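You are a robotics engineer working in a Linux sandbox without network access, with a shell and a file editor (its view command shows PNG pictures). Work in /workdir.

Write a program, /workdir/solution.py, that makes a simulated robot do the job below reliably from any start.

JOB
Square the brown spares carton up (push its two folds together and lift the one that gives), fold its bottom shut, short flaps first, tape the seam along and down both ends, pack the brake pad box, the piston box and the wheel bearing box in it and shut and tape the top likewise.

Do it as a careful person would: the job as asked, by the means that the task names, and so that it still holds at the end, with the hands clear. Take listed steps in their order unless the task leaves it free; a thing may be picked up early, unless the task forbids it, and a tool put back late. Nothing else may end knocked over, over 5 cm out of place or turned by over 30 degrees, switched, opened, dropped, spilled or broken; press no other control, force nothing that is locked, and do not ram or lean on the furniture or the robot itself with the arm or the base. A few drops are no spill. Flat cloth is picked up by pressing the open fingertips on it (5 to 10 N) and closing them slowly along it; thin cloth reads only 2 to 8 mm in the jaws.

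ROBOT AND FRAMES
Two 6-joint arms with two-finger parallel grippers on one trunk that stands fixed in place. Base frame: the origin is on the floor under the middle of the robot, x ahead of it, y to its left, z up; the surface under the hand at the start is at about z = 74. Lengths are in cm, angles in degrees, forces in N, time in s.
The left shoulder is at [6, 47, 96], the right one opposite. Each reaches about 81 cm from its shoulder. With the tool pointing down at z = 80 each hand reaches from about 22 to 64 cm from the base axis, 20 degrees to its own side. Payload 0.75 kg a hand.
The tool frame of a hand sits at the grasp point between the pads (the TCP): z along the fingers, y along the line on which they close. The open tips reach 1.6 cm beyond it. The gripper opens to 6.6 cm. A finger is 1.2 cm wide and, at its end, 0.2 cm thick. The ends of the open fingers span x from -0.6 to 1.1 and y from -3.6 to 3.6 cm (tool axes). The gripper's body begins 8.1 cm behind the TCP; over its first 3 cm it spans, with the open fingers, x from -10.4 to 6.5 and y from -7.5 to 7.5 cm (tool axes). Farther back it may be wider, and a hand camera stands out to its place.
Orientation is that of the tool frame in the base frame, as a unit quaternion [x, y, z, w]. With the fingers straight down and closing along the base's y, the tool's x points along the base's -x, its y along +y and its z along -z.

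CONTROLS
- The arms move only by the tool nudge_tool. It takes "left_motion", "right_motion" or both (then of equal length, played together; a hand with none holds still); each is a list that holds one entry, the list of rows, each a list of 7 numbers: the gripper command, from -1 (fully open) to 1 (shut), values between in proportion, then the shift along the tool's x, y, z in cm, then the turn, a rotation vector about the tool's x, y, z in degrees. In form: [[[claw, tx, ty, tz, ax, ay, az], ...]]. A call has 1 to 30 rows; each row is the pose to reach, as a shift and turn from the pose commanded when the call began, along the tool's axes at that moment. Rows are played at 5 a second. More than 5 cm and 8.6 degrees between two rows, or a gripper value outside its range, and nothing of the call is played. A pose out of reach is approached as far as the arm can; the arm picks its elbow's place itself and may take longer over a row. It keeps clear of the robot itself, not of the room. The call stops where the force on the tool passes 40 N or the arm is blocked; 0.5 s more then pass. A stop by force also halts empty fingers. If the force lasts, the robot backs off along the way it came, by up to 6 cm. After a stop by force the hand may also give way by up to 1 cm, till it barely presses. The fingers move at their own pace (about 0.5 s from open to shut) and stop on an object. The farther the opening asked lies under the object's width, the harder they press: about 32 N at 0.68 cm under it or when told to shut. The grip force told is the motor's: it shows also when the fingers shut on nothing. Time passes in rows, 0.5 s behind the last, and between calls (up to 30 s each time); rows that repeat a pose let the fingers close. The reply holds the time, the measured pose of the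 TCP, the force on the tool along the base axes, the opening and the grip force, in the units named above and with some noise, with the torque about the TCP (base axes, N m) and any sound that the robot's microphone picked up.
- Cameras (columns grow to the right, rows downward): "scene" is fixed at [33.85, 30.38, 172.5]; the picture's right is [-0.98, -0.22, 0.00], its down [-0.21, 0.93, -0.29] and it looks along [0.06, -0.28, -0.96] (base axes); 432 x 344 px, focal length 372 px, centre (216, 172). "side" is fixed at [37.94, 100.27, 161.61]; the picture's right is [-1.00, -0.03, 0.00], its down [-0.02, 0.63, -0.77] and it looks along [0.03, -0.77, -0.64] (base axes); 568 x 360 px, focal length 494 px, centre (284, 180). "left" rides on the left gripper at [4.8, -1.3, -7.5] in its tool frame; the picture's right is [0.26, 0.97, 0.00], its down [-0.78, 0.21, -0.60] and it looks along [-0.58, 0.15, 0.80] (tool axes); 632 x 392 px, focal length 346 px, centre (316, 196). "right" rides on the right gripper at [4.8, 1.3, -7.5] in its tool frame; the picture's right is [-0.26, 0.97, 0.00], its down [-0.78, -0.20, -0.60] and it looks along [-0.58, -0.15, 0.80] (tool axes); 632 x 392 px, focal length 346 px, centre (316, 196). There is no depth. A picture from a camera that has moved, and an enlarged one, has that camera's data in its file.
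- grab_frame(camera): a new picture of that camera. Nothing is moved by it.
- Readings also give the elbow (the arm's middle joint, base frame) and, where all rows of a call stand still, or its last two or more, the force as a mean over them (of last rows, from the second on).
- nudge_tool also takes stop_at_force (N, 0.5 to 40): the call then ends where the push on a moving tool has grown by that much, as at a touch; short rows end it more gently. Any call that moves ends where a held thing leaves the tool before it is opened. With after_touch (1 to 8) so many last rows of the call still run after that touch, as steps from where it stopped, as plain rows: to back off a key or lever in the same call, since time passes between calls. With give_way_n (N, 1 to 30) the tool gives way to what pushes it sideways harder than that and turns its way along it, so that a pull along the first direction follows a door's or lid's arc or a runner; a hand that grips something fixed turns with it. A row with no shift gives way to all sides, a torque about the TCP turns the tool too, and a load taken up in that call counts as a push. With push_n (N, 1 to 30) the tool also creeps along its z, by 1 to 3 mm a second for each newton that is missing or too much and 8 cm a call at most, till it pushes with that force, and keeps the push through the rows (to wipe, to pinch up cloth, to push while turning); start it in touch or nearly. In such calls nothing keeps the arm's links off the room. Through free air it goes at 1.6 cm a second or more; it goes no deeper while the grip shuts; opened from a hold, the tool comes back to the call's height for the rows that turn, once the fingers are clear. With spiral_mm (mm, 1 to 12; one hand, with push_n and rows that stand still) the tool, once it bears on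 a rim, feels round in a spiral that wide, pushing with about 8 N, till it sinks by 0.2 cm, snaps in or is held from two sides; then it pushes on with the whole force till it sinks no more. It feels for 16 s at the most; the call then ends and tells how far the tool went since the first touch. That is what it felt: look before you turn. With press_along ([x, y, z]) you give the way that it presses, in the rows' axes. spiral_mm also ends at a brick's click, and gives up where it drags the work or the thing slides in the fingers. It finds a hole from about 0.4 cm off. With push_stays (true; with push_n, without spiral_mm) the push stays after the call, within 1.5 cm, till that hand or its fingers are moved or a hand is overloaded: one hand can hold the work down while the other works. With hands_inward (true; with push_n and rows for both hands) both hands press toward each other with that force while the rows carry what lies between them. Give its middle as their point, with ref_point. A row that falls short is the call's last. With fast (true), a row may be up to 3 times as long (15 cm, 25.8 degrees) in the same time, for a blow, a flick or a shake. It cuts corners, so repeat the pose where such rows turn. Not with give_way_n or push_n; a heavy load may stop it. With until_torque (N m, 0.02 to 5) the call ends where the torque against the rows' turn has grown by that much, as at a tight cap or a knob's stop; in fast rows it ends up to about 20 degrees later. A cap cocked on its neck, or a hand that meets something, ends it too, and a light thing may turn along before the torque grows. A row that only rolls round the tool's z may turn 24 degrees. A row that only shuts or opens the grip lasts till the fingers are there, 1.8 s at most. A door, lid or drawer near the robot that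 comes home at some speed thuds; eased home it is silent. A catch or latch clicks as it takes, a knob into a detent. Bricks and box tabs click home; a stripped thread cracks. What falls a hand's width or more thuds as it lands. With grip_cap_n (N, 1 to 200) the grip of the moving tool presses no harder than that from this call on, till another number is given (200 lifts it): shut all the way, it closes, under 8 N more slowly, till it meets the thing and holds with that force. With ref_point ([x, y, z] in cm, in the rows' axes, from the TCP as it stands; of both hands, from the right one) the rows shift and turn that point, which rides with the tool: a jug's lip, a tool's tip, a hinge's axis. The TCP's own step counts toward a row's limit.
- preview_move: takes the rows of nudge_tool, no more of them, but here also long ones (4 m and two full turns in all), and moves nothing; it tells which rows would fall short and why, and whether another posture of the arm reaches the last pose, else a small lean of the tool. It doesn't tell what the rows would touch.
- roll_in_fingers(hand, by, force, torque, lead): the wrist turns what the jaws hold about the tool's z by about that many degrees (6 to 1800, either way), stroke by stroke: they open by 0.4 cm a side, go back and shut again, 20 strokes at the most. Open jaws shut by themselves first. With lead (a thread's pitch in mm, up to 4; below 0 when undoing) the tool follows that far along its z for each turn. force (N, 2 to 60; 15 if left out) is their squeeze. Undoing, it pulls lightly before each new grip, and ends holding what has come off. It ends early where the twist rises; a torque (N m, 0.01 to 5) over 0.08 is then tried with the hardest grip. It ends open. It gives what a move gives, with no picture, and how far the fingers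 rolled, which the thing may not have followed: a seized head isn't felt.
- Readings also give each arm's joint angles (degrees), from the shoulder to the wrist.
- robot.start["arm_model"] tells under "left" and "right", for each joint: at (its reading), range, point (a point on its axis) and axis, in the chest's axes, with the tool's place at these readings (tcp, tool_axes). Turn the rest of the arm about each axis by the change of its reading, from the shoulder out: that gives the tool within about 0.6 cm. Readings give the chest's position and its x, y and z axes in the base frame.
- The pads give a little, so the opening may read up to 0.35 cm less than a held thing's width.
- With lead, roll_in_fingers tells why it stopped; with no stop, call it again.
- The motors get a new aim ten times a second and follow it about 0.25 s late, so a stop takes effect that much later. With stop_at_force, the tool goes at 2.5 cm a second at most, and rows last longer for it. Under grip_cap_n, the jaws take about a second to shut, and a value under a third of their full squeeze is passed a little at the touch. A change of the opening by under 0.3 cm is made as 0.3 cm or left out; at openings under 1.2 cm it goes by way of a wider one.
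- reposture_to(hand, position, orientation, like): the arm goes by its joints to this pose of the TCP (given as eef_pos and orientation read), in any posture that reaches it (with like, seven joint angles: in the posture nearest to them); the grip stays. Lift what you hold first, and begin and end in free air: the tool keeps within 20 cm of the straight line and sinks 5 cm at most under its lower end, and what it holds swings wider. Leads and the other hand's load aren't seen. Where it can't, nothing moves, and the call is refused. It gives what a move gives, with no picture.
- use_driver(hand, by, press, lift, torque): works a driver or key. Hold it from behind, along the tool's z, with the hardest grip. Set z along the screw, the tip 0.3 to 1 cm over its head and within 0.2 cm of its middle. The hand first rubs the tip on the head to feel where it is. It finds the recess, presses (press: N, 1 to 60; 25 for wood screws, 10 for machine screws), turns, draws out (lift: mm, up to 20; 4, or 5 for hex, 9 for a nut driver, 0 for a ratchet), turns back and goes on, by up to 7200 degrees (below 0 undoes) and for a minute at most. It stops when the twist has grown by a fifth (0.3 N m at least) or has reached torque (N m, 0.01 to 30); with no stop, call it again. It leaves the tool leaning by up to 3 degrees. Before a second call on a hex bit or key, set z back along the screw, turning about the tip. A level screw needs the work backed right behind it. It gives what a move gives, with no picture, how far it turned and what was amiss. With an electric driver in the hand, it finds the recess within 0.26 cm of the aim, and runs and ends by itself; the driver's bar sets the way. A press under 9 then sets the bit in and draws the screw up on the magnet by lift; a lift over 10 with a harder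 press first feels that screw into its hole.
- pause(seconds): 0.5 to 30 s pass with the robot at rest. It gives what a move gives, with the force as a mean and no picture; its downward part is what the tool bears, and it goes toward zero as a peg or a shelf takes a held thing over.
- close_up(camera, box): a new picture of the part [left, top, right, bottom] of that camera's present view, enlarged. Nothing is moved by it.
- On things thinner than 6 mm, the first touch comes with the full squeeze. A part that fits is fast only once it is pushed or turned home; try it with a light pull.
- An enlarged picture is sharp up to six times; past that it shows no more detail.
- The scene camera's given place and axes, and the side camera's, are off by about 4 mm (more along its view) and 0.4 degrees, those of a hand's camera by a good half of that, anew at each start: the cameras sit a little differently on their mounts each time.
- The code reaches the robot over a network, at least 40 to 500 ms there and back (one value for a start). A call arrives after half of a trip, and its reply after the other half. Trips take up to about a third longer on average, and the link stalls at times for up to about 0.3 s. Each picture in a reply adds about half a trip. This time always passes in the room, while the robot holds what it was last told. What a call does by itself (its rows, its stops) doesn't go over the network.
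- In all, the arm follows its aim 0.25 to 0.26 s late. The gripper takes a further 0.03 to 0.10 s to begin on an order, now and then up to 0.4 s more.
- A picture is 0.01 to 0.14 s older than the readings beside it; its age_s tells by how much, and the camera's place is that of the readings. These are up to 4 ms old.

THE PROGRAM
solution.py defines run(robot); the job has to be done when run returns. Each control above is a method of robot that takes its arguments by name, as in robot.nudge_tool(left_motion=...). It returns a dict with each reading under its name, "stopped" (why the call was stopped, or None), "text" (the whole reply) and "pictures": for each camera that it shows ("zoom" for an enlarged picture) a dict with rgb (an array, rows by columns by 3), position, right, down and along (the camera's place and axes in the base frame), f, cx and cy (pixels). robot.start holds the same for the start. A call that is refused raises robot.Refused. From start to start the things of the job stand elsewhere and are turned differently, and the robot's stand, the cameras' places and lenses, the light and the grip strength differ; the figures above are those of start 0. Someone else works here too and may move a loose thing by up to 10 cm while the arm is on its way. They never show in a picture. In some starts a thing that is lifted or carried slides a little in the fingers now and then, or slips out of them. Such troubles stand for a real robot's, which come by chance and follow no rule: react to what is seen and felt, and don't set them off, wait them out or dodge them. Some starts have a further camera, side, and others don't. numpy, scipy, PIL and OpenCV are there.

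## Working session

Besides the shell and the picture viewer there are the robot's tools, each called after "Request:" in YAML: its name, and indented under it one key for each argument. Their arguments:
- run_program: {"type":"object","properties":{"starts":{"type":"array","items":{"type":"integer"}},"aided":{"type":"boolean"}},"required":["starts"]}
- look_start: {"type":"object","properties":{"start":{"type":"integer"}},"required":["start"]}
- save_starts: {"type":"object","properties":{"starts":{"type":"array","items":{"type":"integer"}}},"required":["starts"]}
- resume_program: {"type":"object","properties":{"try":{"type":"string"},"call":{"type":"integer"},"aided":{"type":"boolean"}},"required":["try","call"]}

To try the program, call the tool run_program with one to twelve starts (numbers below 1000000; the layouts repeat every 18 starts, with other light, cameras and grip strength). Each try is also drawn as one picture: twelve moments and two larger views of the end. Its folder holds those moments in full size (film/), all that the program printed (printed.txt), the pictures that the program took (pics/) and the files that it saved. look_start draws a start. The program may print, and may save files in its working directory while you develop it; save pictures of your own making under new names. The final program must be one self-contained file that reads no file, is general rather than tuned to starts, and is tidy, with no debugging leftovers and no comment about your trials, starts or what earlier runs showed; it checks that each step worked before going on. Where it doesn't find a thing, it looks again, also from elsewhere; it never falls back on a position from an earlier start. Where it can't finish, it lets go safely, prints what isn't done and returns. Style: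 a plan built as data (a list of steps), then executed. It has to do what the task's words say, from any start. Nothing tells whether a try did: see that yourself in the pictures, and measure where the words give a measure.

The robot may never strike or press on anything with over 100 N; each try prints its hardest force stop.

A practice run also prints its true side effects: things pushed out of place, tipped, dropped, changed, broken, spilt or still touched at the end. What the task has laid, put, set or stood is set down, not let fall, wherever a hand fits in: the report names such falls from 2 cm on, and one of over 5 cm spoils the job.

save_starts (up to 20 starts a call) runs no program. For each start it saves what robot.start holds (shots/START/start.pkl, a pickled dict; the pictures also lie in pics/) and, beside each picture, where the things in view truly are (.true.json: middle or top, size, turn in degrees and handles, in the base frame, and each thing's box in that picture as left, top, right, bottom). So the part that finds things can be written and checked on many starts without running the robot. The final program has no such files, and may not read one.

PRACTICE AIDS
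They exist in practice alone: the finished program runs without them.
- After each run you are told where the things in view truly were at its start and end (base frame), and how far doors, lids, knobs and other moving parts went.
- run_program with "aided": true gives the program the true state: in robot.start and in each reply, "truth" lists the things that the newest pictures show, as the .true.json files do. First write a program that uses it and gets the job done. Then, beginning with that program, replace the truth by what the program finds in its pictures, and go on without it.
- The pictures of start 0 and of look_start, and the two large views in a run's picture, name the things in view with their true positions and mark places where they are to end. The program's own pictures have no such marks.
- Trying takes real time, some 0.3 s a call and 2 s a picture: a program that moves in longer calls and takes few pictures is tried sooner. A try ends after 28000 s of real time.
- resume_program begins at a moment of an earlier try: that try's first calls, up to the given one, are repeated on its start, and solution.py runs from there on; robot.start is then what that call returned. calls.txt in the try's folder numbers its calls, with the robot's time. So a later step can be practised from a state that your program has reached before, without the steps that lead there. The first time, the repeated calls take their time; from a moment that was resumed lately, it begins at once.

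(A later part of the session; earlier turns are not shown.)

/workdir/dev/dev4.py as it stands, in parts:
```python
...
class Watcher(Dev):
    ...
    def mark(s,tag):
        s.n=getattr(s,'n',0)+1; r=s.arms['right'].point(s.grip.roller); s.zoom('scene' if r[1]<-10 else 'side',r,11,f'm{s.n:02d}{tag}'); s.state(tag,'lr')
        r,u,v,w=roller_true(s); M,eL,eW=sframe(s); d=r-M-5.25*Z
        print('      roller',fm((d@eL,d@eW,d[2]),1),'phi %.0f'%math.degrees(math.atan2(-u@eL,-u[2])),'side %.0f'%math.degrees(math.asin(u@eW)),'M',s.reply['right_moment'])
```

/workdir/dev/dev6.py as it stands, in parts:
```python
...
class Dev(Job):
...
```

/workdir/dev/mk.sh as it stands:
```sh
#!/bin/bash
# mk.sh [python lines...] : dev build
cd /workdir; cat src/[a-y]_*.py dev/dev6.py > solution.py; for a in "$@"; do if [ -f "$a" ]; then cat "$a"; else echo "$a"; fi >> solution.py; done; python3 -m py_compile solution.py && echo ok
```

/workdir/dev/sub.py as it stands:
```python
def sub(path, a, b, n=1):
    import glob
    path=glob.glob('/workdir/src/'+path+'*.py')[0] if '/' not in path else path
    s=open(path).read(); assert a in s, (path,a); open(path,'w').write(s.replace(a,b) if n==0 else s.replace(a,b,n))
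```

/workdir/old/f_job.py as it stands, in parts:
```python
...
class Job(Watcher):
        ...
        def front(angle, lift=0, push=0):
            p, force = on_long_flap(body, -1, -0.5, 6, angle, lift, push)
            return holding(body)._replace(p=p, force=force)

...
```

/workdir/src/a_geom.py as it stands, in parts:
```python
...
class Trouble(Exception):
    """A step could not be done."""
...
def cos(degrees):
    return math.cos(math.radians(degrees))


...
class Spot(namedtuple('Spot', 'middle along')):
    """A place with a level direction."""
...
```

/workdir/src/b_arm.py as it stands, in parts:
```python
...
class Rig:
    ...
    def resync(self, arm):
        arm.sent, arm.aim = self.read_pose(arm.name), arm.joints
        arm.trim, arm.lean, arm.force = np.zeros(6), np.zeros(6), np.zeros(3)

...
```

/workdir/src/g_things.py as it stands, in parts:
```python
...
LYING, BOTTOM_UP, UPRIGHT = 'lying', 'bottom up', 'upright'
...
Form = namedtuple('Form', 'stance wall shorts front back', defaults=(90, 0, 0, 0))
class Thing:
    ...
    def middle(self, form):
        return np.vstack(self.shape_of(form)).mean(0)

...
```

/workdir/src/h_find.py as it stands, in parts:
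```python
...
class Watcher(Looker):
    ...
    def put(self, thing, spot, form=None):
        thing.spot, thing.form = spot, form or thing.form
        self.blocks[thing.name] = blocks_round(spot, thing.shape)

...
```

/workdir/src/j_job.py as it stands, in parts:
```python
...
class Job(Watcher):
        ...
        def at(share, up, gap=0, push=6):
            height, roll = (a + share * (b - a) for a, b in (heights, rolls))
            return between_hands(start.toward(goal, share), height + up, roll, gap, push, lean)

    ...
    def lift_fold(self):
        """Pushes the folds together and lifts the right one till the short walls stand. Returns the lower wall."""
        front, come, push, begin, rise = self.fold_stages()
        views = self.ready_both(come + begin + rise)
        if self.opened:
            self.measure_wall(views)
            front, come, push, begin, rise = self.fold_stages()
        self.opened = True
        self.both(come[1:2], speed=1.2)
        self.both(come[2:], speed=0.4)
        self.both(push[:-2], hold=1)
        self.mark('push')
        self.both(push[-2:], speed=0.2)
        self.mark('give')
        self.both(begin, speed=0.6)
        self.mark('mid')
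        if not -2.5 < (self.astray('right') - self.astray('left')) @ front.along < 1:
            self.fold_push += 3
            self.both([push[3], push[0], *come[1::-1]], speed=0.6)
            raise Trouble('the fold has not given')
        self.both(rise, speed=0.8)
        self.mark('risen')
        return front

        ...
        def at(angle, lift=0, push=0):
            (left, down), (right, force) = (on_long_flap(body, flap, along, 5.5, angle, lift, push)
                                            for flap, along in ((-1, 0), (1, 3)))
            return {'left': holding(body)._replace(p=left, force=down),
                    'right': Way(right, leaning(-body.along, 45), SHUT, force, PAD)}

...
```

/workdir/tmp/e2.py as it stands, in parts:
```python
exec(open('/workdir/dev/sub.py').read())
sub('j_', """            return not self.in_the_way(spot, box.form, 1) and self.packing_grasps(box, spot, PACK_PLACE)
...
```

View /workdir/tmp/a.png

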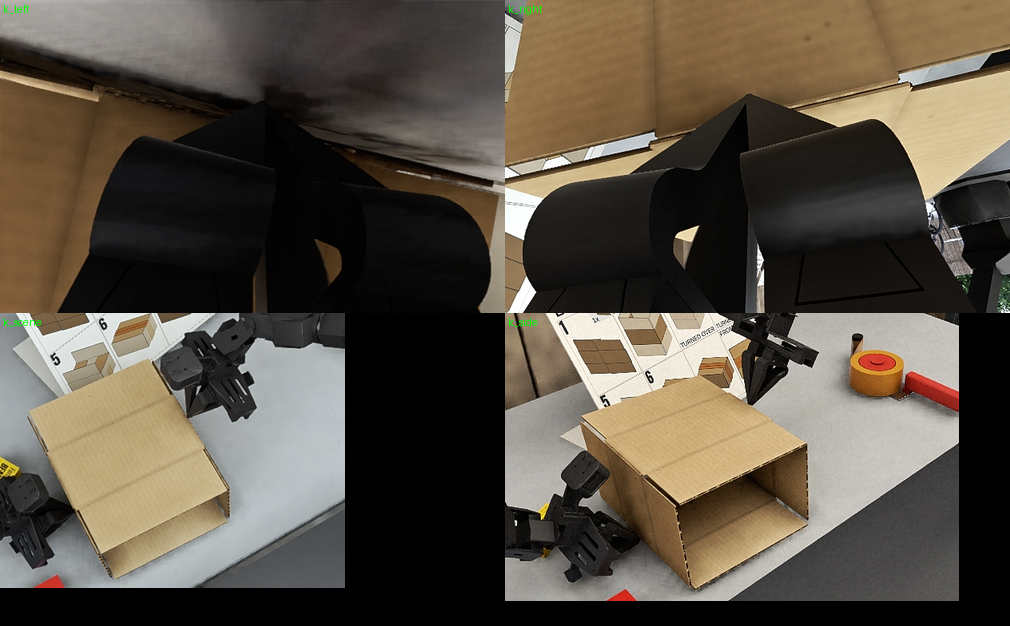

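```bash
cd /workdir; grep -n "stop_at_force" src/*.py | cut -c1-160; grep -l "changed by as much" runs/1[1-5]*/log.txt runs/1[1-5]*/printed.txt; grep -h "risen\|past0" runs/15[01]*/log.txt | sed 's/b(.*) |l/|l/' | cut -c1-150; sed -n 40,100p src/g_things.py
```

```text
src/j_job.py:174:            self.both([past_square(hinge, angle) for angle in angles], speed=0.5, spin=3, hold=2, stop_at_force=20)
runs/158_start141/log.txt
runs/157_start141/printed.txt
    def likely(self):
        """The forms in which it is sought."""
        return [self.form]

    def middle(self, form):
        return np.vstack(self.shape_of(form)).mean(0)

    def mask(self, view, spot, form):
        """The pixels in which its colours would show."""
        return cover(view, spot.holds(self.shape_of(form)))


class Carton(Thing):
    directions = range(-160, -10, 20)

    @staticmethod
    @lru_cache(None)
    def shape_of(form):
        slant = 7.5 * vec(cos(form.wall), sin(form.wall), 0)
        folds = [-10.5 * X - slant, 10.5 * X - slant, 10.5 * X + slant, -10.5 * X + slant]
        walls, flaps = [], []
        for k, (angle, half) in enumerate(((form.front, 5.05), (form.shorts, 4.7), (form.back, 5.05), (form.shorts, 4.7))):
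            start, end = folds[k], folds[(k + 1) % 4]
            along = unit(end - start)
            out, foot = cross(along, Z), 5.35 if form.stance == UPRIGHT else half + 7.5
            walls.append(vec(*[fold + up * Z + face * out
                               for fold in (start, end) for up in (-foot, half) for face in (0, 0.35)]))
            flap, normal = Z * cos(angle) - out * sin(angle), Z * sin(angle) + out * cos(angle)
            flaps.append(vec(*[edge + 0.17 * out + half * Z + reach * flap + face * normal
                               for edge in (start + 0.1 * along, end - 0.1 * along)
                               for reach in (0, 7.5) for face in (-0.17, 0.17)]))
        if form.stance == LYING:
            return [hull[:, [0, 2, 1]] + (0.35 + slant[1]) * Z for hull in walls + flaps]
        return [hull + MIDDLES[form.stance] * Z for hull in [np.vstack(walls), *flaps]]

    @staticmethod
    def variants(form):
        if form.stance == LYING:
            return [Form(LYING, wall) for wall in (FLAT, 7, 13, 22, 32, 44, 56, 68, 80, 90)] + [Form(BOTTOM_UP)]
        changes = [dict.fromkeys(flaps, angle) for flaps in (['front'], ['back'], ['front', 'back'])
                   for angle in (0, CREASED, PRESSED)]
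        changes += [{'shorts': angle} for angle in (0, PRESSED, 85)]
        if form.stance == BOTTOM_UP and not form.shorts:
            changes += [{'wall': wall} for wall in (45, 60, 72, 82, 90, 100)] + [{'stance': LYING, 'wall': 80}]
        return [form._replace(**change) for change in changes]


class Gun(Thing):
    likely = [PLATE_DOWN, PLATE_UP, ON_ROLL, ON_BACK]
    play = 0.2                              # glare may wash its roll out
    balls = vec(*[(u, 0, 2.9, 1.9) for u in (-4.5, -1.5, 1.5, 4.5)], (8, 0, 1.4, 2.6), (17, -1, 1.4, 2.6), (20, -2, 1.4, 2.2),
                *[(13 + 2.6 * cos(a), 2.95 + 2.6 * sin(a), 2.9, 3.2) for a in range(0, 360, 60)],
                *[(23, -3, w, 1.7) for w in (1.3, 2.9, 4.5)])

    @staticmethod
    @lru_cache(None)
    def resting(form):
        """The gun's origin and axes, in the axes of the spot at which it rests in that way."""
        axes = about_y(form[1]) @ turn(X, form[0])
        return -2.9 * axes[:, 2] * (1, 1, 0) - (np.vstack([*HANDLE, *ROLL, PLATE]) @ axes[2]).min() * Z, axes
```

```bash
cd /workdir && cat > tmp/e3.py <<'EOF'
exec(open('/workdir/dev/sub.py').read())
sub('j_', "hold=2, stop_at_force=20)", "hold=2, stop_at_force=32)")
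sub('j_', """        self.both(rise, speed=0.8)
""", """        self.put(self.carton, Spot(front.at(7.5 * cos(80)), front.along), Form(LYING, 80))
        self.both(rise, speed=0.8)
""")
EOF
python3 tmp/e3.py; cat > dev/t_stop.py <<'EOF'
_both = Dev.both
def both(s, stages, **o):
    _both(s, stages, **o)
    if 'stop_at_force' in o:
        s.nstop = getattr(s, 'nstop', 0) + 1
        if s.nstop == (1 if s.gun.spot.middle[1] < -50 else 2):
            for a in s.arms.values(): s.resync(a)
            raise Trouble('injected')
Dev.both = both
_rec = Dev.recover
def recover(s): _rec(s); s.mark('recovered')
Dev.recover = recover
EOF
bash dev/mk.sh "UNTIL=5" dev/t_stop.py
```

```text
ok
```

Request:
run_program:
  starts: [141,144]
  aided: true

```text
start 141: the program ran to its end; ended at 621 s after 297 calls; force stops 0; side effects: none; picture: runs/159_start141/film.png
truly, at the start (base frame, cm): brown spares carton middle [32.6, -14.2, 74.2], turned -94.0 degrees; brake pad box middle [41.7, 5.9, 75.5], turned 36.0 degrees; brown spares carton inside top [28.1, -13.8, 81.8], turned -94.0 degrees; piston box middle [31.5, 15.6, 76.6], turned 107.0 degrees; wheel bearing box middle [55.3, 13.9, 75.4], turned 169.0 degrees; brown spares carton left wall middle [32.8, -11.1, 74.8], turned to 2.0 degrees (shut 90.0, open 0.0); brown spares carton left top flap middle [41.2, -11.7, 74.8], turned to 0.0 degrees (shut 90.0, open 0.0); brown spares carton left bottom flap middle [24.3, -10.6, 74.8], turned to 0.0 degrees (shut 90.0, open 0.0); brown spares carton front top flap middle [41.4, -14.8, 74.2], turned to 0.0 degrees (shut 90.0, open 0.0); brown spares carton front bottom flap middle [23.7, -13.5, 74.2], turned to 0.0 degrees (shut 90.0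, open 0.0); brown spares carton back wall middle [31.5, -29.1, 75.1], turned to 178.0 degrees (shut 90.0, open 0.0); brown spares carton back bottom flap middle [22.7, -28.5, 75.1], turned to 0.0 degrees (shut 90.0, open 0.0); brown spares carton back top flap middle [40.4, -29.7, 75.1], turned to 0.0 degrees (shut 90.0, open 0.0)
truly, at the end (base frame, cm): brown spares carton middle [33.5, -0.2, 86.6], turned -91.0 degrees; brake pad box middle [46.4, 33.6, 75.5], turned -90.0 degrees; brown spares carton inside top [41.2, -0.4, 91.1], turned -91.0 degrees; piston box middle [36.1, 31.3, 76.6], turned 0.0 degrees; wheel bearing box middle [52.2, 17.6, 75.4], turned 118.0 degrees; brown spares carton front bottom flap middle [35.4, -0.3, 95.0], turned to 29.3 degrees (shut 90.0, open 0.0); brown spares carton right bottom flap middle [41.0, -7.2, 91.7], turned to 84.4 degrees (shut 90.0, open 0.0); brown spares carton left bottom flap middle [41.3, 6.5, 91.7], turned to 84.3 degrees (shut 90.0, open 0.0); brown spares carton back bottom flap middle [47.0, -0.5, 95.0], turned to 29.2 degrees (shut 90.0, open 0.0); brown spares carton right wall middle [41.0, -11.0, 86.6], turned to 89.9 degrees (shut 90.0, open 0.0); brown spares carton left wall middle [41.4, 10.3, 86.6], turned to 89.9 degrees (shut 90.0, open 0.0); brown spares carton back wall middle [48.9, -0.5, 86.6], turned to 90.1 degrees (shut 90.0, open 0.0); brown spares carton right top flap middle [41.0, -11.0, 78.2], turned to -0.0 degrees (shut 90.0, open 0.0); brown spares carton left top flap middle [41.4, 10.3, 78.2], turned to 0.0 degrees (shut 90.0, open 0.0); brown spares carton front top flap middle [33.6, -0.2, 77.8], turned to 1.5 degrees (shut 90.0, open 0.0)
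truly, parts that move: brown spares carton left wall turns from 90 (shut) to 0 (open) degrees: 2 at the start, 2 to 135 on the way, 89.9 at the end; brown spares carton left top flap turns from 90 (shut) to 0 (open) degrees: 0 at the start, -9.1 to 0 on the way, 0 at the end; brown spares carton left bottom flap turns from 90 (shut) to 0 (open) degrees: 0 at the start, -3.8 to 115 on the way, 84.3 at the end; brown spares carton front top flap turns from 90 (shut) to 0 (open) degrees: 0 at the start, -0.6 to 9.9 on the way, 1.5 at the end; brown spares carton front bottom flap turns from 90 (shut) to 0 (open) degrees: 0 at the start, 0 to 62.6 on the way, 29.3 at the end; brown spares carton back wall turns from 90 (shut) to 0 (open) degrees: 178 at the start, 45 to 178 on the way, 90.1 at the end; brown spares carton back bottom flap turns from 90 (shut) to 0 (open) degrees: 0 at the start, -3.9 to 60.6 on the way, 29.2 at the end; brown spares carton back top flap turns from 90 (shut) to 0 (open) degrees: 0 at the start, -5.7 to 1.9 on the way, 0.2 at the end
reached step 5 of 13

start 144: the program ran to its end; ended at 934 s after 468 calls; force stops 0; side effects: none; picture: runs/159_start144/film.png
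truly, at the start (base frame, cm): brown spares carton middle [44.7, -6.8, 74.2], turned -95.0 degrees; brake pad box middle [35.7, 30.8, 75.5], turned -66.0 degrees; brown spares carton inside top [40.2, -6.5, 81.8], turned -95.0 degrees; piston box middle [56.8, 17.9, 76.6], turned -100.0 degrees; wheel bearing box middle [49.8, 30.1, 75.4], turned -20.0 degrees; brown spares carton left bottom flap middle [36.5, -3.1, 74.8], turned to 0.0 degrees (shut 90.0, open 0.0); brown spares carton front bottom flap middle [35.8, -6.1, 74.2], turned to 0.0 degrees (shut 90.0, open 0.0); brown spares carton left wall middle [44.9, -3.8, 74.8], turned to 2.0 degrees (shut 90.0, open 0.0); brown spares carton back bottom flap middle [34.5, -21.0, 75.1], turned to 0.0 degrees (shut 90.0, open 0.0); brown spares carton back wall middle [43.3, -21.8, 75.1], turned to 178.0 degrees (shut 90.0, open 0.0); brown spares carton left top flap middle [53.4, -4.6, 74.8], turned to 0.0 degrees (shut 90.0, open 0.0); brown spares carton front top flap middle [53.5, -7.6, 74.2], turned to 0.0 degrees (shut 90.0, open 0.0); brown spares carton back top flap middle [52.2, -22.6, 75.1], turned to 0.0 degrees (shut 90.0, open 0.0); leaflet middle [71.5, -12.5, 87.3], turned -109.0 degrees; red tape gun middle [44.4, -43.5, 76.9], turned 0.0 degrees
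truly, at the end (base frame, cm): brown spares carton middle [41.8, 14.9, 78.8], turned -96.0 degrees; brake pad box middle [36.5, 35.8, 75.5], turned -180.0 degrees; brown spares carton inside top [37.0, 12.0, 85.7], turned -96.0 degrees; piston box middle [56.8, 17.9, 76.6], turned -100.0 degrees; wheel bearing box middle [52.6, 31.5, 75.4], turned -1.0 degrees; brown spares carton back top flap middle [49.2, -0.1, 84.3], turned to 0.1 degrees (shut 90.0, open 0.0); brown spares carton back wall middle [40.3, 0.7, 84.3], turned to 133.4 degrees (shut 90.0, open 0.0); brown spares carton back bottom flap middle [31.5, 1.6, 84.3], turned to 0.0 degrees (shut 90.0, open 0.0); brown spares carton right top flap middle [48.5, -2.4, 76.8], turned to 1.2 degrees (shut 90.0, open 0.0); brown spares carton left wall middle [42.0, 17.2, 86.5], turned to 46.6 degrees (shut 90.0, open 0.0); brown spares carton left top flap middle [50.4, 16.4, 86.5], turned to 0.2 degrees (shut 90.0, open 0.0); brown spares carton right wall middle [40.1, -1.6, 76.7], turned to 46.6 degrees (shut 90.0, open 0.0); brown spares carton left bottom flap middle [33.5, 18.1, 86.4], turned to 0.5 degrees (shut 90.0, open 0.0); brown spares carton right bottom flap middle [31.6, -0.7, 76.8], turned to 1.2 degrees (shut 90.0, open 0.0); leaflet middle [71.5, -12.5, 87.3], turned -109.0 degrees; brown spares carton front top flap middle [50.6, 14.0, 78.9], turned to 0.8 degrees (shut 90.0, open 0.0)
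truly, parts that move: brown spares carton left bottom flap turns from 90 (shut) to 0 (open) degrees: 0 at the start, 0 to 0.5 on the way, 0.5 at the end; brown spares carton front bottom flap turns from 90 (shut) to 0 (open) degrees: 0 at the start, 0 to 0.4 on the way, 0.4 at the end; brown spares carton left wall turns from 90 (shut) to 0 (open) degrees: 2 at the start, 2 to 110.9 on the way, 46.6 at the end; brown spares carton back bottom flap turns from 90 (shut) to 0 (open) degrees: 0 at the start, 0 to 0 on the way, 0 at the end; brown spares carton back wall turns from 90 (shut) to 0 (open) degrees: 178 at the start, 69.1 to 178 on the way, 133.4 at the end; brown spares carton left top flap turns from 90 (shut) to 0 (open) degrees: 0 at the start, 0 to 0.2 on the way, 0.2 at the end; brown spares carton front top flap turns from 90 (shut) to 0 (open) degrees: 0 at the start, 0 to 0.8 on the way, 0.8 at the end; brown spares carton back top flap turns from 90 (shut) to 0 (open) degrees: 0 at the start, 0 to 0.1 on the way, 0.1 at the end
reached step 2 of 13
```

```bash
cd /workdir && for k in 141 144; do sed -n '/risen/,$p' runs/159_start$k/log.txt | sed 's/ b([^)]*) t([^)]*)//; s/ next.* W/ W/' | cut -c1-140; done
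```

```text
  [277.0] risen  C(40.0 -3.0 82.2) y-92 W(88) |l e(0.7 0.1 0.5) F(3 4 9) |r e(0.4 0.1 0.6) F(-3 -5 3)
Trouble at "square the carton up": injected
  [285.9] recovered  C(39.5 -1.6 83.5) y-90 W(82) |l e(-0.1 -0.7 -0.2) F(4 -2 -5) |r e(0.2 -0.5 -1.3) F(0 1 -2)
  [299] v36 ok carton (32 0 0 0) (38.5 1.5 -82.0) err(-0.16 0.69 0.96) mis 0.072 firm 468 W(37)
  [304] v37 ok brake   (30.2 20.2 -90.5) err(-0.23 0.24 0.52) mis 0.006 firm 78
  [307] v38 ok piston  (35.8 31.9 -0.2) err(-0.34 0.55 -0.23) mis 0.000 firm 108
  [311] v39 ok wheel   (52.1 18.2 -61.3) err(-0.00 0.60 -0.26) mis 0.000 firm 77
  [317] v40 confirm brake  60/21132 err(-0.23 0.24 0.52)
  [328] v41 hold brake  (-0.2 0.0 -1.0 0.8 0.0) mis 0.027 w 4.9 err(0.3 -0.5 -0.1)
  [339] v42 ok brake   (46.1 34.2 -89.4) err(-0.35 0.58 0.57) mis 0.000 firm 142
  [347] v44 confirm carton 483/153991 err(-0.16 0.59 0.96)
  [369] v46 ok carton (7 0 0 0) (40.8 -9.7 -86.5) err(0.26 0.40 1.54) mis 0.002 firm 932 W(7)
  [369] v46 confirm brake  0/1494 err(-0.35 0.58 0.57)
  [369] v46 confirm piston 0/0 err(-0.34 0.55 -0.23)
  [369] v46 confirm wheel  0/1637 err(-0.10 0.60 0.74)
  [380] v48 confirm carton 260/92411 err(0.26 0.40 1.54)
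  [386.6] push  C(40.6 -10.8 75.4) y-89 W(8) |l e(0.5 0.0 0.5) F(-4 9 9) |r e(0.4 -0.3 0.0) F(-1 -4 2)
  [389.1] give  C(40.6 -10.6 76.2) y-89 W(14) |l e(0.5 0.0 0.5) F(-1 6 6) |r e(0.5 -0.4 0.2) F(1 -5 -3)
  [392.5] mid  C(40.6 -10.0 78.0) y-89 W(29) |l e(0.6 -0.1 0.5) F(4 4 1) |r e(0.6 -0.4 0.4) F(0 -8 0)
  [398.2] risen  C(40.3 -3.6 82.2) y-89 W(90) |l e(0.6 -0.1 0.5) F(1 3 4) |r e(0.0 0.3 0.7) F(0 -4 6)
  [400.3] past0  C(40.6 -3.1 82.2) y-90 W(95) |l e(0.4 -0.2 0.7) F(-9 13 10) |r e(-0.3 0.5 0.4) F(-4 -3 17)
  [405.3] past20  C(40.6 -3.8 85.6) y-90 W(115) |l e(0.0 -0.4 0.1) F(1 2 -4) |r e(-0.4 0.5 0.3) F(-3 -2 17)
  [410.4] past43  C(40.9 -5.9 88.8) y-91 W(135) |l e(0.0 0.2 -0.6) F(-2 4 -7) |r e(-0.2 0.2 0.2) F(-4 -7 21)
  [430] v50 ok carton (80 0 0 0) (40.9 -3.2 -91.3) err(-0.12 1.14 -0.26) mis 0.099 firm 612 W(85)
  [430] v50 confirm brake  74/0 err(-0.35 0.58 0.57)
  [430] v50 confirm piston 0/2807 err(-0.34 0.55 -0.23)
  [430] v50 confirm wheel  0/2990 err(-0.10 0.60 0.74)
== 3 [429.8] stand it bottom up
  [448] v52 confirm carton 52/217235 err(-0.12 1.14 -0.26)
  [477] v54 ok carton (90 0 0 0) (41.3 0.5 -91.0) err(0.20 0.40 1.05) mis 0.023 firm 1048 W(87)
  [477] v54 confirm brake  7/46 err(-0.35 0.58 0.57)
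  [477] v54 confirm piston 0/648 err(-0.34 0.55 -0.23)
  [477] v54 confirm wheel  0/0 err(-0.10 0.60 0.74)
== 4 [477.3] fold its bottom shut
  [494] v56 confirm carton 36/98816 err(0.20 0.40 1.05)
  [499.5] shorts20  C(41.2 -0.3 86.6) y-91 W(89) |l e(0.1 0.2 -0.1) F(0 7 -1) |r e(0.1 -0.2 -0.2) F(0 -5 -1)
  [504.8] shorts  C(41.1 -0.3 86.6) y-91 W(90) |l e(0.0 -0.2 -0.2) F(0 -2 7) |r e(-0.6 0.1 -0.4) F(1 2 7)
  [520] v58 ok carton (90 51 0 0) (41.3 0.2 -90.3) err(0.21 0.54 0.72) mis 0.005 firm 1816 W(90)
  [520] v58 confirm brake  0/406 err(-0.35 0.58 0.57)
  [520] v58 confirm piston 0/1030 err(-0.34 0.55 -0.23)
  [520] v58 confirm wheel  0/3 err(-0.10 0.60 0.74)
  rule out {'shorts': 0} 7707
  [534] v60 confirm carton 501/126751 err(0.21 0.54 0.72)
  [537.9] astride  C(41.1 -0.3 86.6) y-91 W(90) |l e(-0.0 -0.1 0.0) F(0 -1 6) |r e(-0.2 0.1 -0.2) F(0 0 7)
  [564] v62 ok carton (90 85 28 0) (41.5 0.2 -90.5) err(0.12 0.58 0.51) mis 0.004 firm 1810 W(90)
  [564] v62 confirm brake  20/236 err(-0.35 0.58 0.57)
  [564] v62 confirm piston 0/1648 err(-0.34 0.55 -0.23)
  [564] v62 confirm wheel  0/6 err(-0.10 0.60 0.74)
  rule out {'front': 0} 1434
   >> 569.7 ["left hand out of reach, approached as far as the arm can=row 23 (row 23: the arm can't take that pose from this posture; short
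   >> 578.4 ["right hand out of reach, approached as far as the arm can=row 22 (row 22: the arm can't take that pose from this posture; shor
  [585] v64 confirm carton 968/71876 err(0.12 0.58 0.51)
  [589.2] astride  C(41.4 -0.3 86.6) y-91 W(90) |l e(-0.1 -0.0 0.3) F(3 -2 4) |r e(0.3 -0.2 0.5) F(2 1 4)
  [621] v66 ok carton (90 85 28 28) (41.2 0.2 -90.2) err(-0.01 0.57 0.77) mis 0.012 firm 1680 W(90)
  [621] v66 confirm brake  27/0 err(-0.35 0.58 0.57)
  [621] v66 confirm piston 0/2151 err(-0.34 0.55 -0.23)
  [621] v66 confirm wheel  0/3 err(-0.10 0.60 0.74)
  rule out {'back': 0} 8165
real 625 clock 620.9
  [228.3] risen  C(41.6 1.2 82.3) y-91 W(88) |l e(-0.2 -0.2 -0.1) F(-1 3 5) |r e(0.0 0.2 0.2) F(-4 -5 0)
  [230.2] past0  C(41.6 1.5 82.2) y-91 W(90) |l e(0.0 -0.0 0.0) F(-2 6 8) |r e(0.1 -0.3 -0.3) F(-3 -4 13)
Trouble at "square the carton up": injected
  [242.1] recovered  C(41.3 1.7 88.3) y-91 W(102) |l e(0.3 -0.6 1.6) F(4 -2 -4) |r e(-0.0 -0.1 -0.5) F(1 0 -3)
  [254] v33 NO carton (22 0 0 0) (41.0 9.6 -95.3) err(-0.09 1.82 0.75) mis 0.241 firm 285 W(47)
  [254] v33 NO carton (44 0 0 0) (43.9 6.7 -188.4) err(2.86 -1.08 87.55) mis 0.243 firm 337 W(47)
  [254] v33 NO carton (22 0 0 0) (40.9 9.5 -95.5) err(-0.11 1.72 0.46) mis 0.230 firm 264 W(47)
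  [254] v33 NO carton (22 0 0 0) (41.1 9.5 -96.1) err(0.10 1.72 -0.10) mis 0.237 firm 334 W(47)
  [254] v33 NO carton (22 0 0 0) (41.1 9.5 -96.3) err(0.03 1.66 -0.28) mis 0.228 firm 210 W(47)
  [273] v35 NO carton (32 0 0 0) (39.8 9.7 -91.1) err(-1.29 1.93 4.93) mis 0.208 firm 455 W(47)
  [273] v35 NO carton (68 0 0 0) (38.5 9.0 -3.3) err(-2.53 1.21 -87.34) mis 0.263 firm 375 W(47)
  [273] v35 NO carton (68 0 0 0) (42.2 8.6 -187.3) err(1.17 0.84 88.67) mis 0.214 firm 247 W(47)
  [273] v35 NO carton (68 0 0 0) (38.4 9.0 -3.2) err(-2.60 1.15 -87.22) mis 0.263 firm 327 W(47)
  [273] v35 NO carton (68 0 0 0) (42.3 8.6 -186.8) err(1.24 0.82 89.16) mis 0.214 firm 312 W(47)
  [303] v40 NO carton (32 0 0 0) (43.1 8.2 -110.7) err(2.03 0.43 -14.73) mis 0.268 firm 576 W(47)
  [303] v40 NO carton (80 0 0 0) (39.2 10.2 -3.3) err(-1.88 2.38 -87.27) mis 0.315 firm 317 W(47)
  [303] v40 NO carton (32 0 0 0) (43.0 8.3 -110.3) err(1.97 0.47 -14.30) mis 0.271 firm 597 W(47)
  [303] v40 NO carton (32 0 0 0) (43.0 8.3 -109.9) err(1.96 0.48 -13.87) mis 0.271 firm 565 W(47)
  [303] v40 NO carton (56 0 0 0) (44.1 8.0 -192.5) err(3.05 0.17 83.49) mis 0.236 firm 413 W(47)
  [329] v45 NO carton (32 0 0 0) (40.9 8.4 -98.3) err(-0.11 0.56 -2.28) mis 0.292 firm 678 W(47)
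  [329] v45 NO carton (80 0 0 0) (39.8 8.9 -9.3) err(-1.26 1.09 86.71) mis 0.336 firm 358 W(47)
  [329] v45 NO carton (32 0 0 0) (41.0 8.3 -98.6) err(-0.06 0.46 -2.55) mis 0.295 firm 1254 W(47)
  [329] v45 NO carton (44 0 0 0) (43.6 8.4 -185.7) err(2.59 0.55 -89.73) mis 0.299 firm 458 W(47)
  [329] v45 NO carton (32 0 0 0) (41.0 8.4 -98.3) err(-0.03 0.56 -2.29) mis 0.296 firm 943 W(47)
Trouble at "square the carton up": the carton was not found
  [347.4] recovered  C(41.0 7.8 81.5) y-96 W(47) |l e(-0.2 -0.1 1.3) F(-1 1 0) |r e(-0.4 0.7 -0.6) F(-2 -2 0)
  [353] v47 NO carton (22 0 0 0) (41.1 9.5 -96.3) err(0.07 1.65 -0.27) mis 0.229 firm 236 W(47)
  [353] v47 NO carton (80 0 0 0) (40.3 5.7 -188.4) err(-0.79 -2.07 87.59) mis 0.238 firm 313 W(47)
  [353] v47 NO carton (22 0 0 0) (40.9 9.6 -95.6) err(-0.13 1.82 0.43) mis 0.236 firm 242 W(47)
  [353] v47 NO carton (22 0 0 0) (41.1 9.6 -95.6) err(0.02 1.77 0.41) mis 0.239 firm 330 W(47)
  [353] v47 NO carton (22 0 0 0) (41.1 9.5 -95.8) err(0.07 1.70 0.18) mis 0.236 firm 316 W(47)
  [373] v49 NO carton (32 0 0 0) (39.8 9.8 -91.2) err(-1.27 1.96 4.83) mis 0.204 firm 513 W(47)
  [373] v49 NO carton (68 0 0 0) (38.5 9.0 -3.8) err(-2.52 1.17 -87.83) mis 0.259 firm 438 W(47)
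  [373] v49 NO carton (68 0 0 0) (42.1 8.6 -187.5) err(1.08 0.81 88.49) mis 0.213 firm 288 W(47)
  [373] v49 NO carton (68 0 0 0) (38.5 8.9 -3.2) err(-2.57 1.13 -87.17) mis 0.257 firm 369 W(47)
  [373] v49 NO carton (68 0 0 0) (42.2 8.6 -186.7) err(1.19 0.76 89.28) mis 0.211 firm 280 W(47)
  [403] v54 NO carton (32 0 0 0) (43.2 8.1 -111.4) err(2.10 0.35 -15.44) mis 0.272 firm 421 W(47)
  [403] v54 NO carton (80 0 0 0) (39.2 10.2 -3.2) err(-1.82 2.41 -87.22) mis 0.316 firm 393 W(47)
  [403] v54 NO carton (32 0 0 0) (43.0 8.3 -110.1) err(1.94 0.55 -14.10) mis 0.274 firm 504 W(47)
  [403] v54 NO carton (32 0 0 0) (43.1 8.4 -110.3) err(2.03 0.58 -14.29) mis 0.271 firm 509 W(47)
  [403] v54 NO carton (56 0 0 0) (44.1 8.0 -192.5) err(3.09 0.25 83.53) mis 0.237 firm 572 W(47)
  [428] v59 NO carton (32 0 0 0) (41.0 8.3 -98.6) err(-0.07 0.51 -2.63) mis 0.298 firm 1135 W(47)
  [428] v59 NO carton (80 0 0 0) (39.7 8.7 -8.8) err(-1.34 0.94 87.24) mis 0.334 firm 419 W(47)
  [428] v59 NO carton (32 0 0 0) (41.0 8.3 -98.6) err(-0.08 0.51 -2.64) mis 0.297 firm 1184 W(47)
  [428] v59 NO carton (32 0 0 0) (41.0 8.3 -98.8) err(-0.02 0.51 -2.76) mis 0.298 firm 1240 W(47)
  [428] v59 NO carton (44 0 0 0) (43.7 8.4 -185.9) err(2.65 0.60 -89.95) mis 0.301 firm 482 W(47)
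Trouble at "square the carton up": the carton was not found
  [446.5] recovered  C(41.0 7.8 81.5) y-96 W(47) |l e(-0.2 -0.1 1.4) F(-2 0 -1) |r e(-0.3 0.9 -0.6) F(-3 -2 -1)
  [453] v61 NO carton (22 0 0 0) (41.1 9.6 -96.0) err(0.02 1.75 0.01) mis 0.229 firm 326 W(47)
  [453] v61 NO carton (44 0 0 0) (44.0 7.0 -187.1) err(2.90 -0.84 88.95) mis 0.235 firm 328 W(47)
  [453] v61 NO carton (22 0 0 0) (40.9 9.5 -95.2) err(-0.11 1.74 0.77) mis 0.228 firm 234 W(47)
  [453] v61 NO carton (22 0 0 0) (41.1 9.5 -95.9) err(0.01 1.73 0.06) mis 0.228 firm 365 W(47)
  [453] v61 NO carton (22 0 0 0) (41.2 9.4 -96.4) err(0.13 1.63 -0.43) mis 0.227 firm 311 W(47)
  [472] v63 NO carton (32 0 0 0) (39.8 9.7 -91.6) err(-1.27 1.89 4.42) mis 0.208 firm 402 W(47)
  [472] v63 NO carton (68 0 0 0) (38.5 8.9 -3.4) err(-2.54 1.15 -87.36) mis 0.257 firm 395 W(47)
  [472] v63 NO carton (68 0 0 0) (42.2 8.7 -187.5) err(1.13 0.87 88.50) mis 0.216 firm 279 W(47)
  [472] v63 NO carton (68 0 0 0) (38.5 8.9 -3.0) err(-2.55 1.11 -86.98) mis 0.257 firm 398 W(47)
  [472] v63 NO carton (68 0 0 0) (42.1 8.7 -187.6) err(1.08 0.85 88.39) mis 0.218 firm 276 W(47)
  [501] v68 NO carton (32 0 0 0) (43.1 8.2 -110.6) err(2.02 0.43 -14.63) mis 0.269 firm 562 W(47)
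  [501] v68 NO carton (80 0 0 0) (39.1 10.2 -2.8) err(-1.95 2.37 -86.85) mis 0.320 firm 297 W(47)
  [501] v68 NO carton (32 0 0 0) (42.9 8.3 -109.3) err(1.85 0.53 -13.31) mis 0.277 firm 557 W(47)
  [501] v68 NO carton (32 0 0 0) (43.1 8.3 -110.1) err(2.00 0.47 -14.15) mis 0.268 firm 582 W(47)
  [501] v68 NO carton (56 0 0 0) (44.1 8.1 -192.2) err(3.06 0.32 83.78) mis 0.242 firm 440 W(47)
  [526] v73 NO carton (32 0 0 0) (41.0 8.3 -98.6) err(-0.02 0.47 -2.56) mis 0.298 firm 1124 W(47)
  [526] v73 NO carton (80 0 0 0) (39.8 8.9 -8.4) err(-1.27 1.07 87.57) mis 0.335 firm 421 W(47)
  [526] v73 NO carton (32 0 0 0) (41.0 8.3 -98.8) err(-0.04 0.48 -2.78) mis 0.297 firm 1141 W(47)
  [526] v73 NO carton (44 0 0 0) (43.6 8.3 -184.7) err(2.54 0.49 -88.75) mis 0.289 firm 614 W(47)
  [526] v73 NO carton (32 0 0 0) (41.1 8.3 -98.6) err(0.01 0.54 -2.60) mis 0.299 firm 917 W(47)
Trouble at "square the carton up": the carton was not found
  [542.0] recovered  C(41.0 7.8 81.5) y-96 W(47) |l e(-0.4 -0.0 1.7) F(-2 1 -1) |r e(0.0 0.8 -0.8) F(-4 -3 -2)
  [548] v75 NO carton (22 0 0 0) (41.1 9.5 -96.3) err(0.02 1.70 -0.32) mis 0.228 firm 256 W(47)
  [548] v75 NO carton (44 0 0 0) (43.6 6.6 -189.0) err(2.54 -1.21 87.04) mis 0.256 firm 255 W(47)
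  [548] v75 NO carton (22 0 0 0) (40.9 9.4 -95.9) err(-0.14 1.60 0.09) mis 0.218 firm 271 W(47)
  [548] v75 NO carton (22 0 0 0) (41.1 9.5 -95.6) err(0.03 1.73 0.36) mis 0.236 firm 277 W(47)
  [548] v75 NO carton (22 0 0 0) (41.1 9.5 -95.9) err(0.04 1.75 0.06) mis 0.234 firm 320 W(47)
  [567] v77 NO carton (32 0 0 0) (39.9 9.8 -91.1) err(-1.16 1.96 4.93) mis 0.208 firm 514 W(47)
  [567] v77 NO carton (68 0 0 0) (38.5 9.0 -3.4) err(-2.54 1.23 -87.37) mis 0.256 firm 435 W(47)
  [567] v77 NO carton (68 0 0 0) (42.2 8.6 -187.2) err(1.19 0.82 88.81) mis 0.213 firm 306 W(47)
  [567] v77 NO carton (68 0 0 0) (38.6 9.0 -3.0) err(-2.49 1.19 -87.01) mis 0.254 firm 375 W(47)
  [567] v77 NO carton (68 0 0 0) (42.3 8.7 -187.5) err(1.28 0.89 88.52) mis 0.211 firm 360 W(47)
  [596] v82 NO carton (80 0 0 0) (39.7 9.5 -91.7) err(-1.35 1.69 4.32) mis 0.304 firm 546 W(47)
  [596] v82 NO carton (80 0 0 0) (39.2 10.1 -3.3) err(-1.82 2.32 -87.28) mis 0.315 firm 376 W(47)
  [596] v82 NO carton (80 0 0 0) (39.8 9.4 -92.1) err(-1.23 1.63 3.90) mis 0.302 firm 667 W(47)
  [596] v82 NO carton (80 0 0 0) (39.7 9.4 -92.1) err(-1.33 1.58 3.88) mis 0.304 firm 756 W(47)
  [596] v82 NO carton (56 0 0 0) (44.1 8.0 -192.6) err(3.07 0.21 83.39) mis 0.233 firm 370 W(47)
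  [618] v87 NO carton (32 0 0 0) (41.0 8.3 -98.2) err(-0.05 0.47 -2.17) mis 0.293 firm 1040 W(47)
  [618] v87 NO carton (80 0 0 0) (39.8 8.7 -8.7) err(-1.24 0.86 87.30) mis 0.328 firm 321 W(47)
  [618] v87 NO carton (32 0 0 0) (41.0 8.2 -98.2) err(-0.01 0.39 -2.23) mis 0.293 firm 1185 W(47)
  [618] v87 NO carton (32 0 0 0) (41.1 8.2 -98.6) err(0.05 0.41 -2.64) mis 0.296 firm 1226 W(47)
  [618] v87 NO carton (44 0 0 0) (43.6 8.3 -185.5) err(2.51 0.49 -89.48) mis 0.291 firm 566 W(47)
Trouble at "square the carton up": the carton was not found
  [637.5] recovered  C(41.0 7.8 81.5) y-96 W(47) |l e(-0.2 -0.0 1.4) F(-2 1 -1) |r e(-0.1 0.6 -0.5) F(-2 -1 -1)
  [644] v89 NO carton (22 0 0 0) (41.2 9.6 -96.0) err(0.10 1.79 0.04) mis 0.239 firm 318 W(47)
  [644] v89 NO carton (80 0 0 0) (40.2 5.7 -188.5) err(-0.81 -2.11 87.53) mis 0.239 firm 361 W(47)
  [644] v89 NO carton (22 0 0 0) (41.3 9.5 -96.0) err(0.26 1.68 0.02) mis 0.240 firm 152 W(47)
  [644] v89 NO carton (22 0 0 0) (41.2 9.5 -96.4) err(0.14 1.67 -0.37) mis 0.230 firm 292 W(47)
  [644] v89 NO carton (22 0 0 0) (41.3 9.5 -96.5) err(0.21 1.73 -0.50) mis 0.237 firm 298 W(47)
  [662] v91 NO carton (32 0 0 0) (39.9 9.7 -91.4) err(-1.19 1.89 4.56) mis 0.211 firm 416 W(47)
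  [662] v91 NO carton (68 0 0 0) (38.6 9.0 -3.1) err(-2.49 1.23 -87.14) mis 0.259 firm 473 W(47)
  [662] v91 NO carton (68 0 0 0) (42.2 8.6 -187.1) err(1.18 0.80 88.95) mis 0.214 firm 296 W(47)
  [662] v91 NO carton (68 0 0 0) (38.5 9.1 -3.4) err(-2.55 1.32 -87.41) mis 0.260 firm 472 W(47)
  [662] v91 NO carton (68 0 0 0) (42.3 8.6 -187.0) err(1.26 0.84 88.97) mis 0.215 firm 349 W(47)
  [692] v96 NO carton (32 0 0 0) (42.9 8.3 -110.2) err(1.86 0.52 -14.15) mis 0.265 firm 530 W(47)
  [692] v96 NO carton (80 0 0 0) (39.1 10.2 -2.9) err(-1.90 2.36 -86.86) mis 0.315 firm 404 W(47)
  [692] v96 NO carton (32 0 0 0) (43.0 8.3 -110.2) err(1.95 0.46 -14.17) mis 0.264 firm 588 W(47)
  [692] v96 NO carton (32 0 0 0) (43.0 8.2 -110.6) err(1.96 0.44 -14.63) mis 0.265 firm 561 W(47)
  [692] v96 NO carton (56 0 0 0) (44.1 8.0 -192.3) err(3.01 0.18 83.67) mis 0.235 firm 519 W(47)
  [718] v101 NO carton (32 0 0 0) (41.0 8.2 -98.5) err(-0.03 0.43 -2.53) mis 0.297 firm 1179 W(47)
  [718] v101 NO carton (80 0 0 0) (39.7 8.6 -8.8) err(-1.36 0.82 87.24) mis 0.329 firm 368 W(47)
  [718] v101 NO carton (32 0 0 0) (41.0 8.2 -98.7) err(-0.07 0.39 -2.69) mis 0.296 firm 1282 W(47)
  [718] v101 NO carton (44 0 0 0) (43.7 8.3 -185.8) err(2.61 0.51 -89.76) mis 0.297 firm 367 W(47)
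  [718] v101 NO carton (32 0 0 0) (41.0 8.2 -98.4) err(-0.05 0.43 -2.40) mis 0.294 firm 1165 W(47)
Trouble at "square the carton up": the carton was not found
  [737.1] recovered  C(41.0 7.8 81.5) y-96 W(47) |l e(-0.5 0.2 1.4) F(-1 0 -1) |r e(-0.1 0.6 -0.8) F(-3 -2 -1)
  [743] v103 NO carton (22 0 0 0) (40.9 9.6 -96.0) err(-0.13 1.75 0.04) mis 0.228 firm 288 W(47)
  [743] v103 NO carton (80 0 0 0) (40.2 5.6 -188.3) err(-0.89 -2.17 87.70) mis 0.232 firm 280 W(47)
  [743] v103 NO carton (22 0 0 0) (41.1 9.6 -95.5) err(0.01 1.76 0.49) mis 0.236 firm 317 W(47)
  [743] v103 NO carton (22 0 0 0) (40.9 9.6 -95.6) err(-0.14 1.78 0.45) mis 0.229 firm 281 W(47)
  [743] v103 NO carton (22 0 0 0) (40.9 9.5 -95.9) err(-0.14 1.72 0.08) mis 0.224 firm 301 W(47)
  [762] v105 NO carton (32 0 0 0) (39.7 9.7 -91.6) err(-1.35 1.90 4.37) mis 0.208 firm 230 W(47)
  [762] v105 NO carton (68 0 0 0) (38.4 9.0 -2.9) err(-2.63 1.22 -86.85) mis 0.262 firm 396 W(47)
  [762] v105 NO carton (68 0 0 0) (42.2 8.6 -187.8) err(1.19 0.85 88.21) mis 0.212 firm 303 W(47)
  [762] v105 NO carton (68 0 0 0) (38.5 8.9 -2.7) err(-2.57 1.14 -86.67) mis 0.261 firm 217 W(47)
  [762] v105 NO carton (68 0 0 0) (42.2 8.7 -188.5) err(1.10 0.88 87.52) mis 0.216 firm 296 W(47)
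  [791] v110 NO carton (32 0 0 0) (43.0 8.3 -109.8) err(1.97 0.49 -13.84) mis 0.267 firm 574 W(47)
  [791] v110 NO carton (80 0 0 0) (39.2 10.1 -3.6) err(-1.85 2.33 -87.62) mis 0.311 firm 364 W(47)
  [791] v110 NO carton (32 0 0 0) (43.1 8.2 -110.8) err(2.10 0.45 -14.77) mis 0.266 firm 518 W(47)
  [791] v110 NO carton (32 0 0 0) (43.1 8.2 -111.2) err(2.00 0.36 -15.22) mis 0.269 firm 554 W(47)
  [791] v110 NO carton (56 0 0 0) (44.1 8.2 -192.2) err(3.08 0.42 83.79) mis 0.237 firm 374 W(47)
  [818] v115 NO carton (32 0 0 0) (41.0 8.3 -98.6) err(-0.07 0.48 -2.59) mis 0.296 firm 1051 W(47)
  [818] v115 NO carton (80 0 0 0) (39.8 8.9 -8.8) err(-1.29 1.13 87.20) mis 0.337 firm 177 W(47)
  [818] v115 NO carton (32 0 0 0) (41.0 8.4 -98.6) err(-0.04 0.56 -2.56) mis 0.296 firm 851 W(47)
  [818] v115 NO carton (44 0 0 0) (43.6 8.4 -185.5) err(2.55 0.61 -89.50) mis 0.298 firm 475 W(47)
  [818] v115 NO carton (32 0 0 0) (41.0 8.3 -98.6) err(-0.07 0.50 -2.57) mis 0.296 firm 993 W(47)
Trouble at "square the carton up": the carton was not found
  [836.4] recovered  C(41.0 7.8 81.5) y-96 W(47) |l e(-0.3 -0.1 1.8) F(-2 1 -1) |r e(-0.3 0.7 -0.6) F(-2 -2 -1)
  [842] v117 NO carton (22 0 0 0) (40.8 9.6 -95.0) err(-0.23 1.78 1.03) mis 0.232 firm 216 W(47)
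  [842] v117 NO carton (80 0 0 0) (40.2 5.9 -188.5) err(-0.85 -1.89 87.55) mis 0.252 firm 195 W(47)
  [842] v117 NO carton (22 0 0 0) (40.8 9.6 -94.6) err(-0.21 1.80 1.39) mis 0.237 firm 314 W(47)
  [842] v117 NO carton (22 0 0 0) (40.9 9.4 -95.7) err(-0.17 1.64 0.31) mis 0.223 firm 226 W(47)
  [842] v117 NO carton (22 0 0 0) (40.9 9.5 -95.5) err(-0.10 1.71 0.47) mis 0.229 firm 304 W(47)
  [861] v119 NO carton (32 0 0 0) (39.9 9.7 -91.5) err(-1.19 1.90 4.49) mis 0.212 firm 421 W(47)
  [861] v119 NO carton (68 0 0 0) (38.5 8.9 -2.9) err(-2.56 1.15 -86.88) mis 0.257 firm 296 W(47)
  [861] v119 NO carton (68 0 0 0) (42.2 8.6 -186.8) err(1.15 0.78 89.16) mis 0.214 firm 297 W(47)
  [861] v119 NO carton (68 0 0 0) (38.6 9.0 -3.5) err(-2.48 1.16 -87.45) mis 0.257 firm 309 W(47)
  [861] v119 NO carton (68 0 0 0) (42.3 8.8 -187.9) err(1.20 0.95 88.09) mis 0.213 firm 381 W(47)
  [891] v124 NO carton (32 0 0 0) (43.1 8.2 -111.3) err(2.05 0.43 -15.26) mis 0.266 firm 555 W(47)
  [891] v124 NO carton (80 0 0 0) (39.2 10.2 -3.4) err(-1.80 2.40 -87.37) mis 0.312 firm 256 W(47)
  [891] v124 NO carton (32 0 0 0) (43.0 8.3 -110.1) err(1.92 0.53 -14.07) mis 0.265 firm 478 W(47)
  [891] v124 NO carton (32 0 0 0) (43.0 8.3 -110.2) err(1.97 0.52 -14.23) mis 0.264 firm 557 W(47)
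  [891] v124 NO carton (56 0 0 0) (44.1 8.0 -192.5) err(3.07 0.24 83.48) mis 0.237 firm 498 W(47)
  [917] v129 NO carton (32 0 0 0) (40.9 8.3 -98.3) err(-0.11 0.50 -2.27) mis 0.291 firm 1091 W(47)
  [917] v129 NO carton (80 0 0 0) (39.9 8.9 -9.3) err(-1.17 1.07 86.68) mis 0.333 firm 205 W(47)
  [917] v129 NO carton (32 0 0 0) (41.0 8.2 -98.4) err(-0.06 0.43 -2.41) mis 0.294 firm 1192 W(47)
  [917] v129 NO carton (32 0 0 0) (41.0 8.4 -98.5) err(-0.03 0.58 -2.52) mis 0.298 firm 1040 W(47)
  [917] v129 NO carton (44 0 0 0) (43.6 8.5 -185.6) err(2.57 0.66 -89.63) mis 0.296 firm 494 W(47)
Trouble at "square the carton up": the carton was not found
GAVE UP
  [934.0] recovered  C(41.0 7.8 81.5) y-96 W(47) |l e(-0.2 -0.4 1.5) F(-2 1 -1) |r e(-0.4 0.7 -0.4) F(-3 -2 -1)
real 1071 clock 934.0
```

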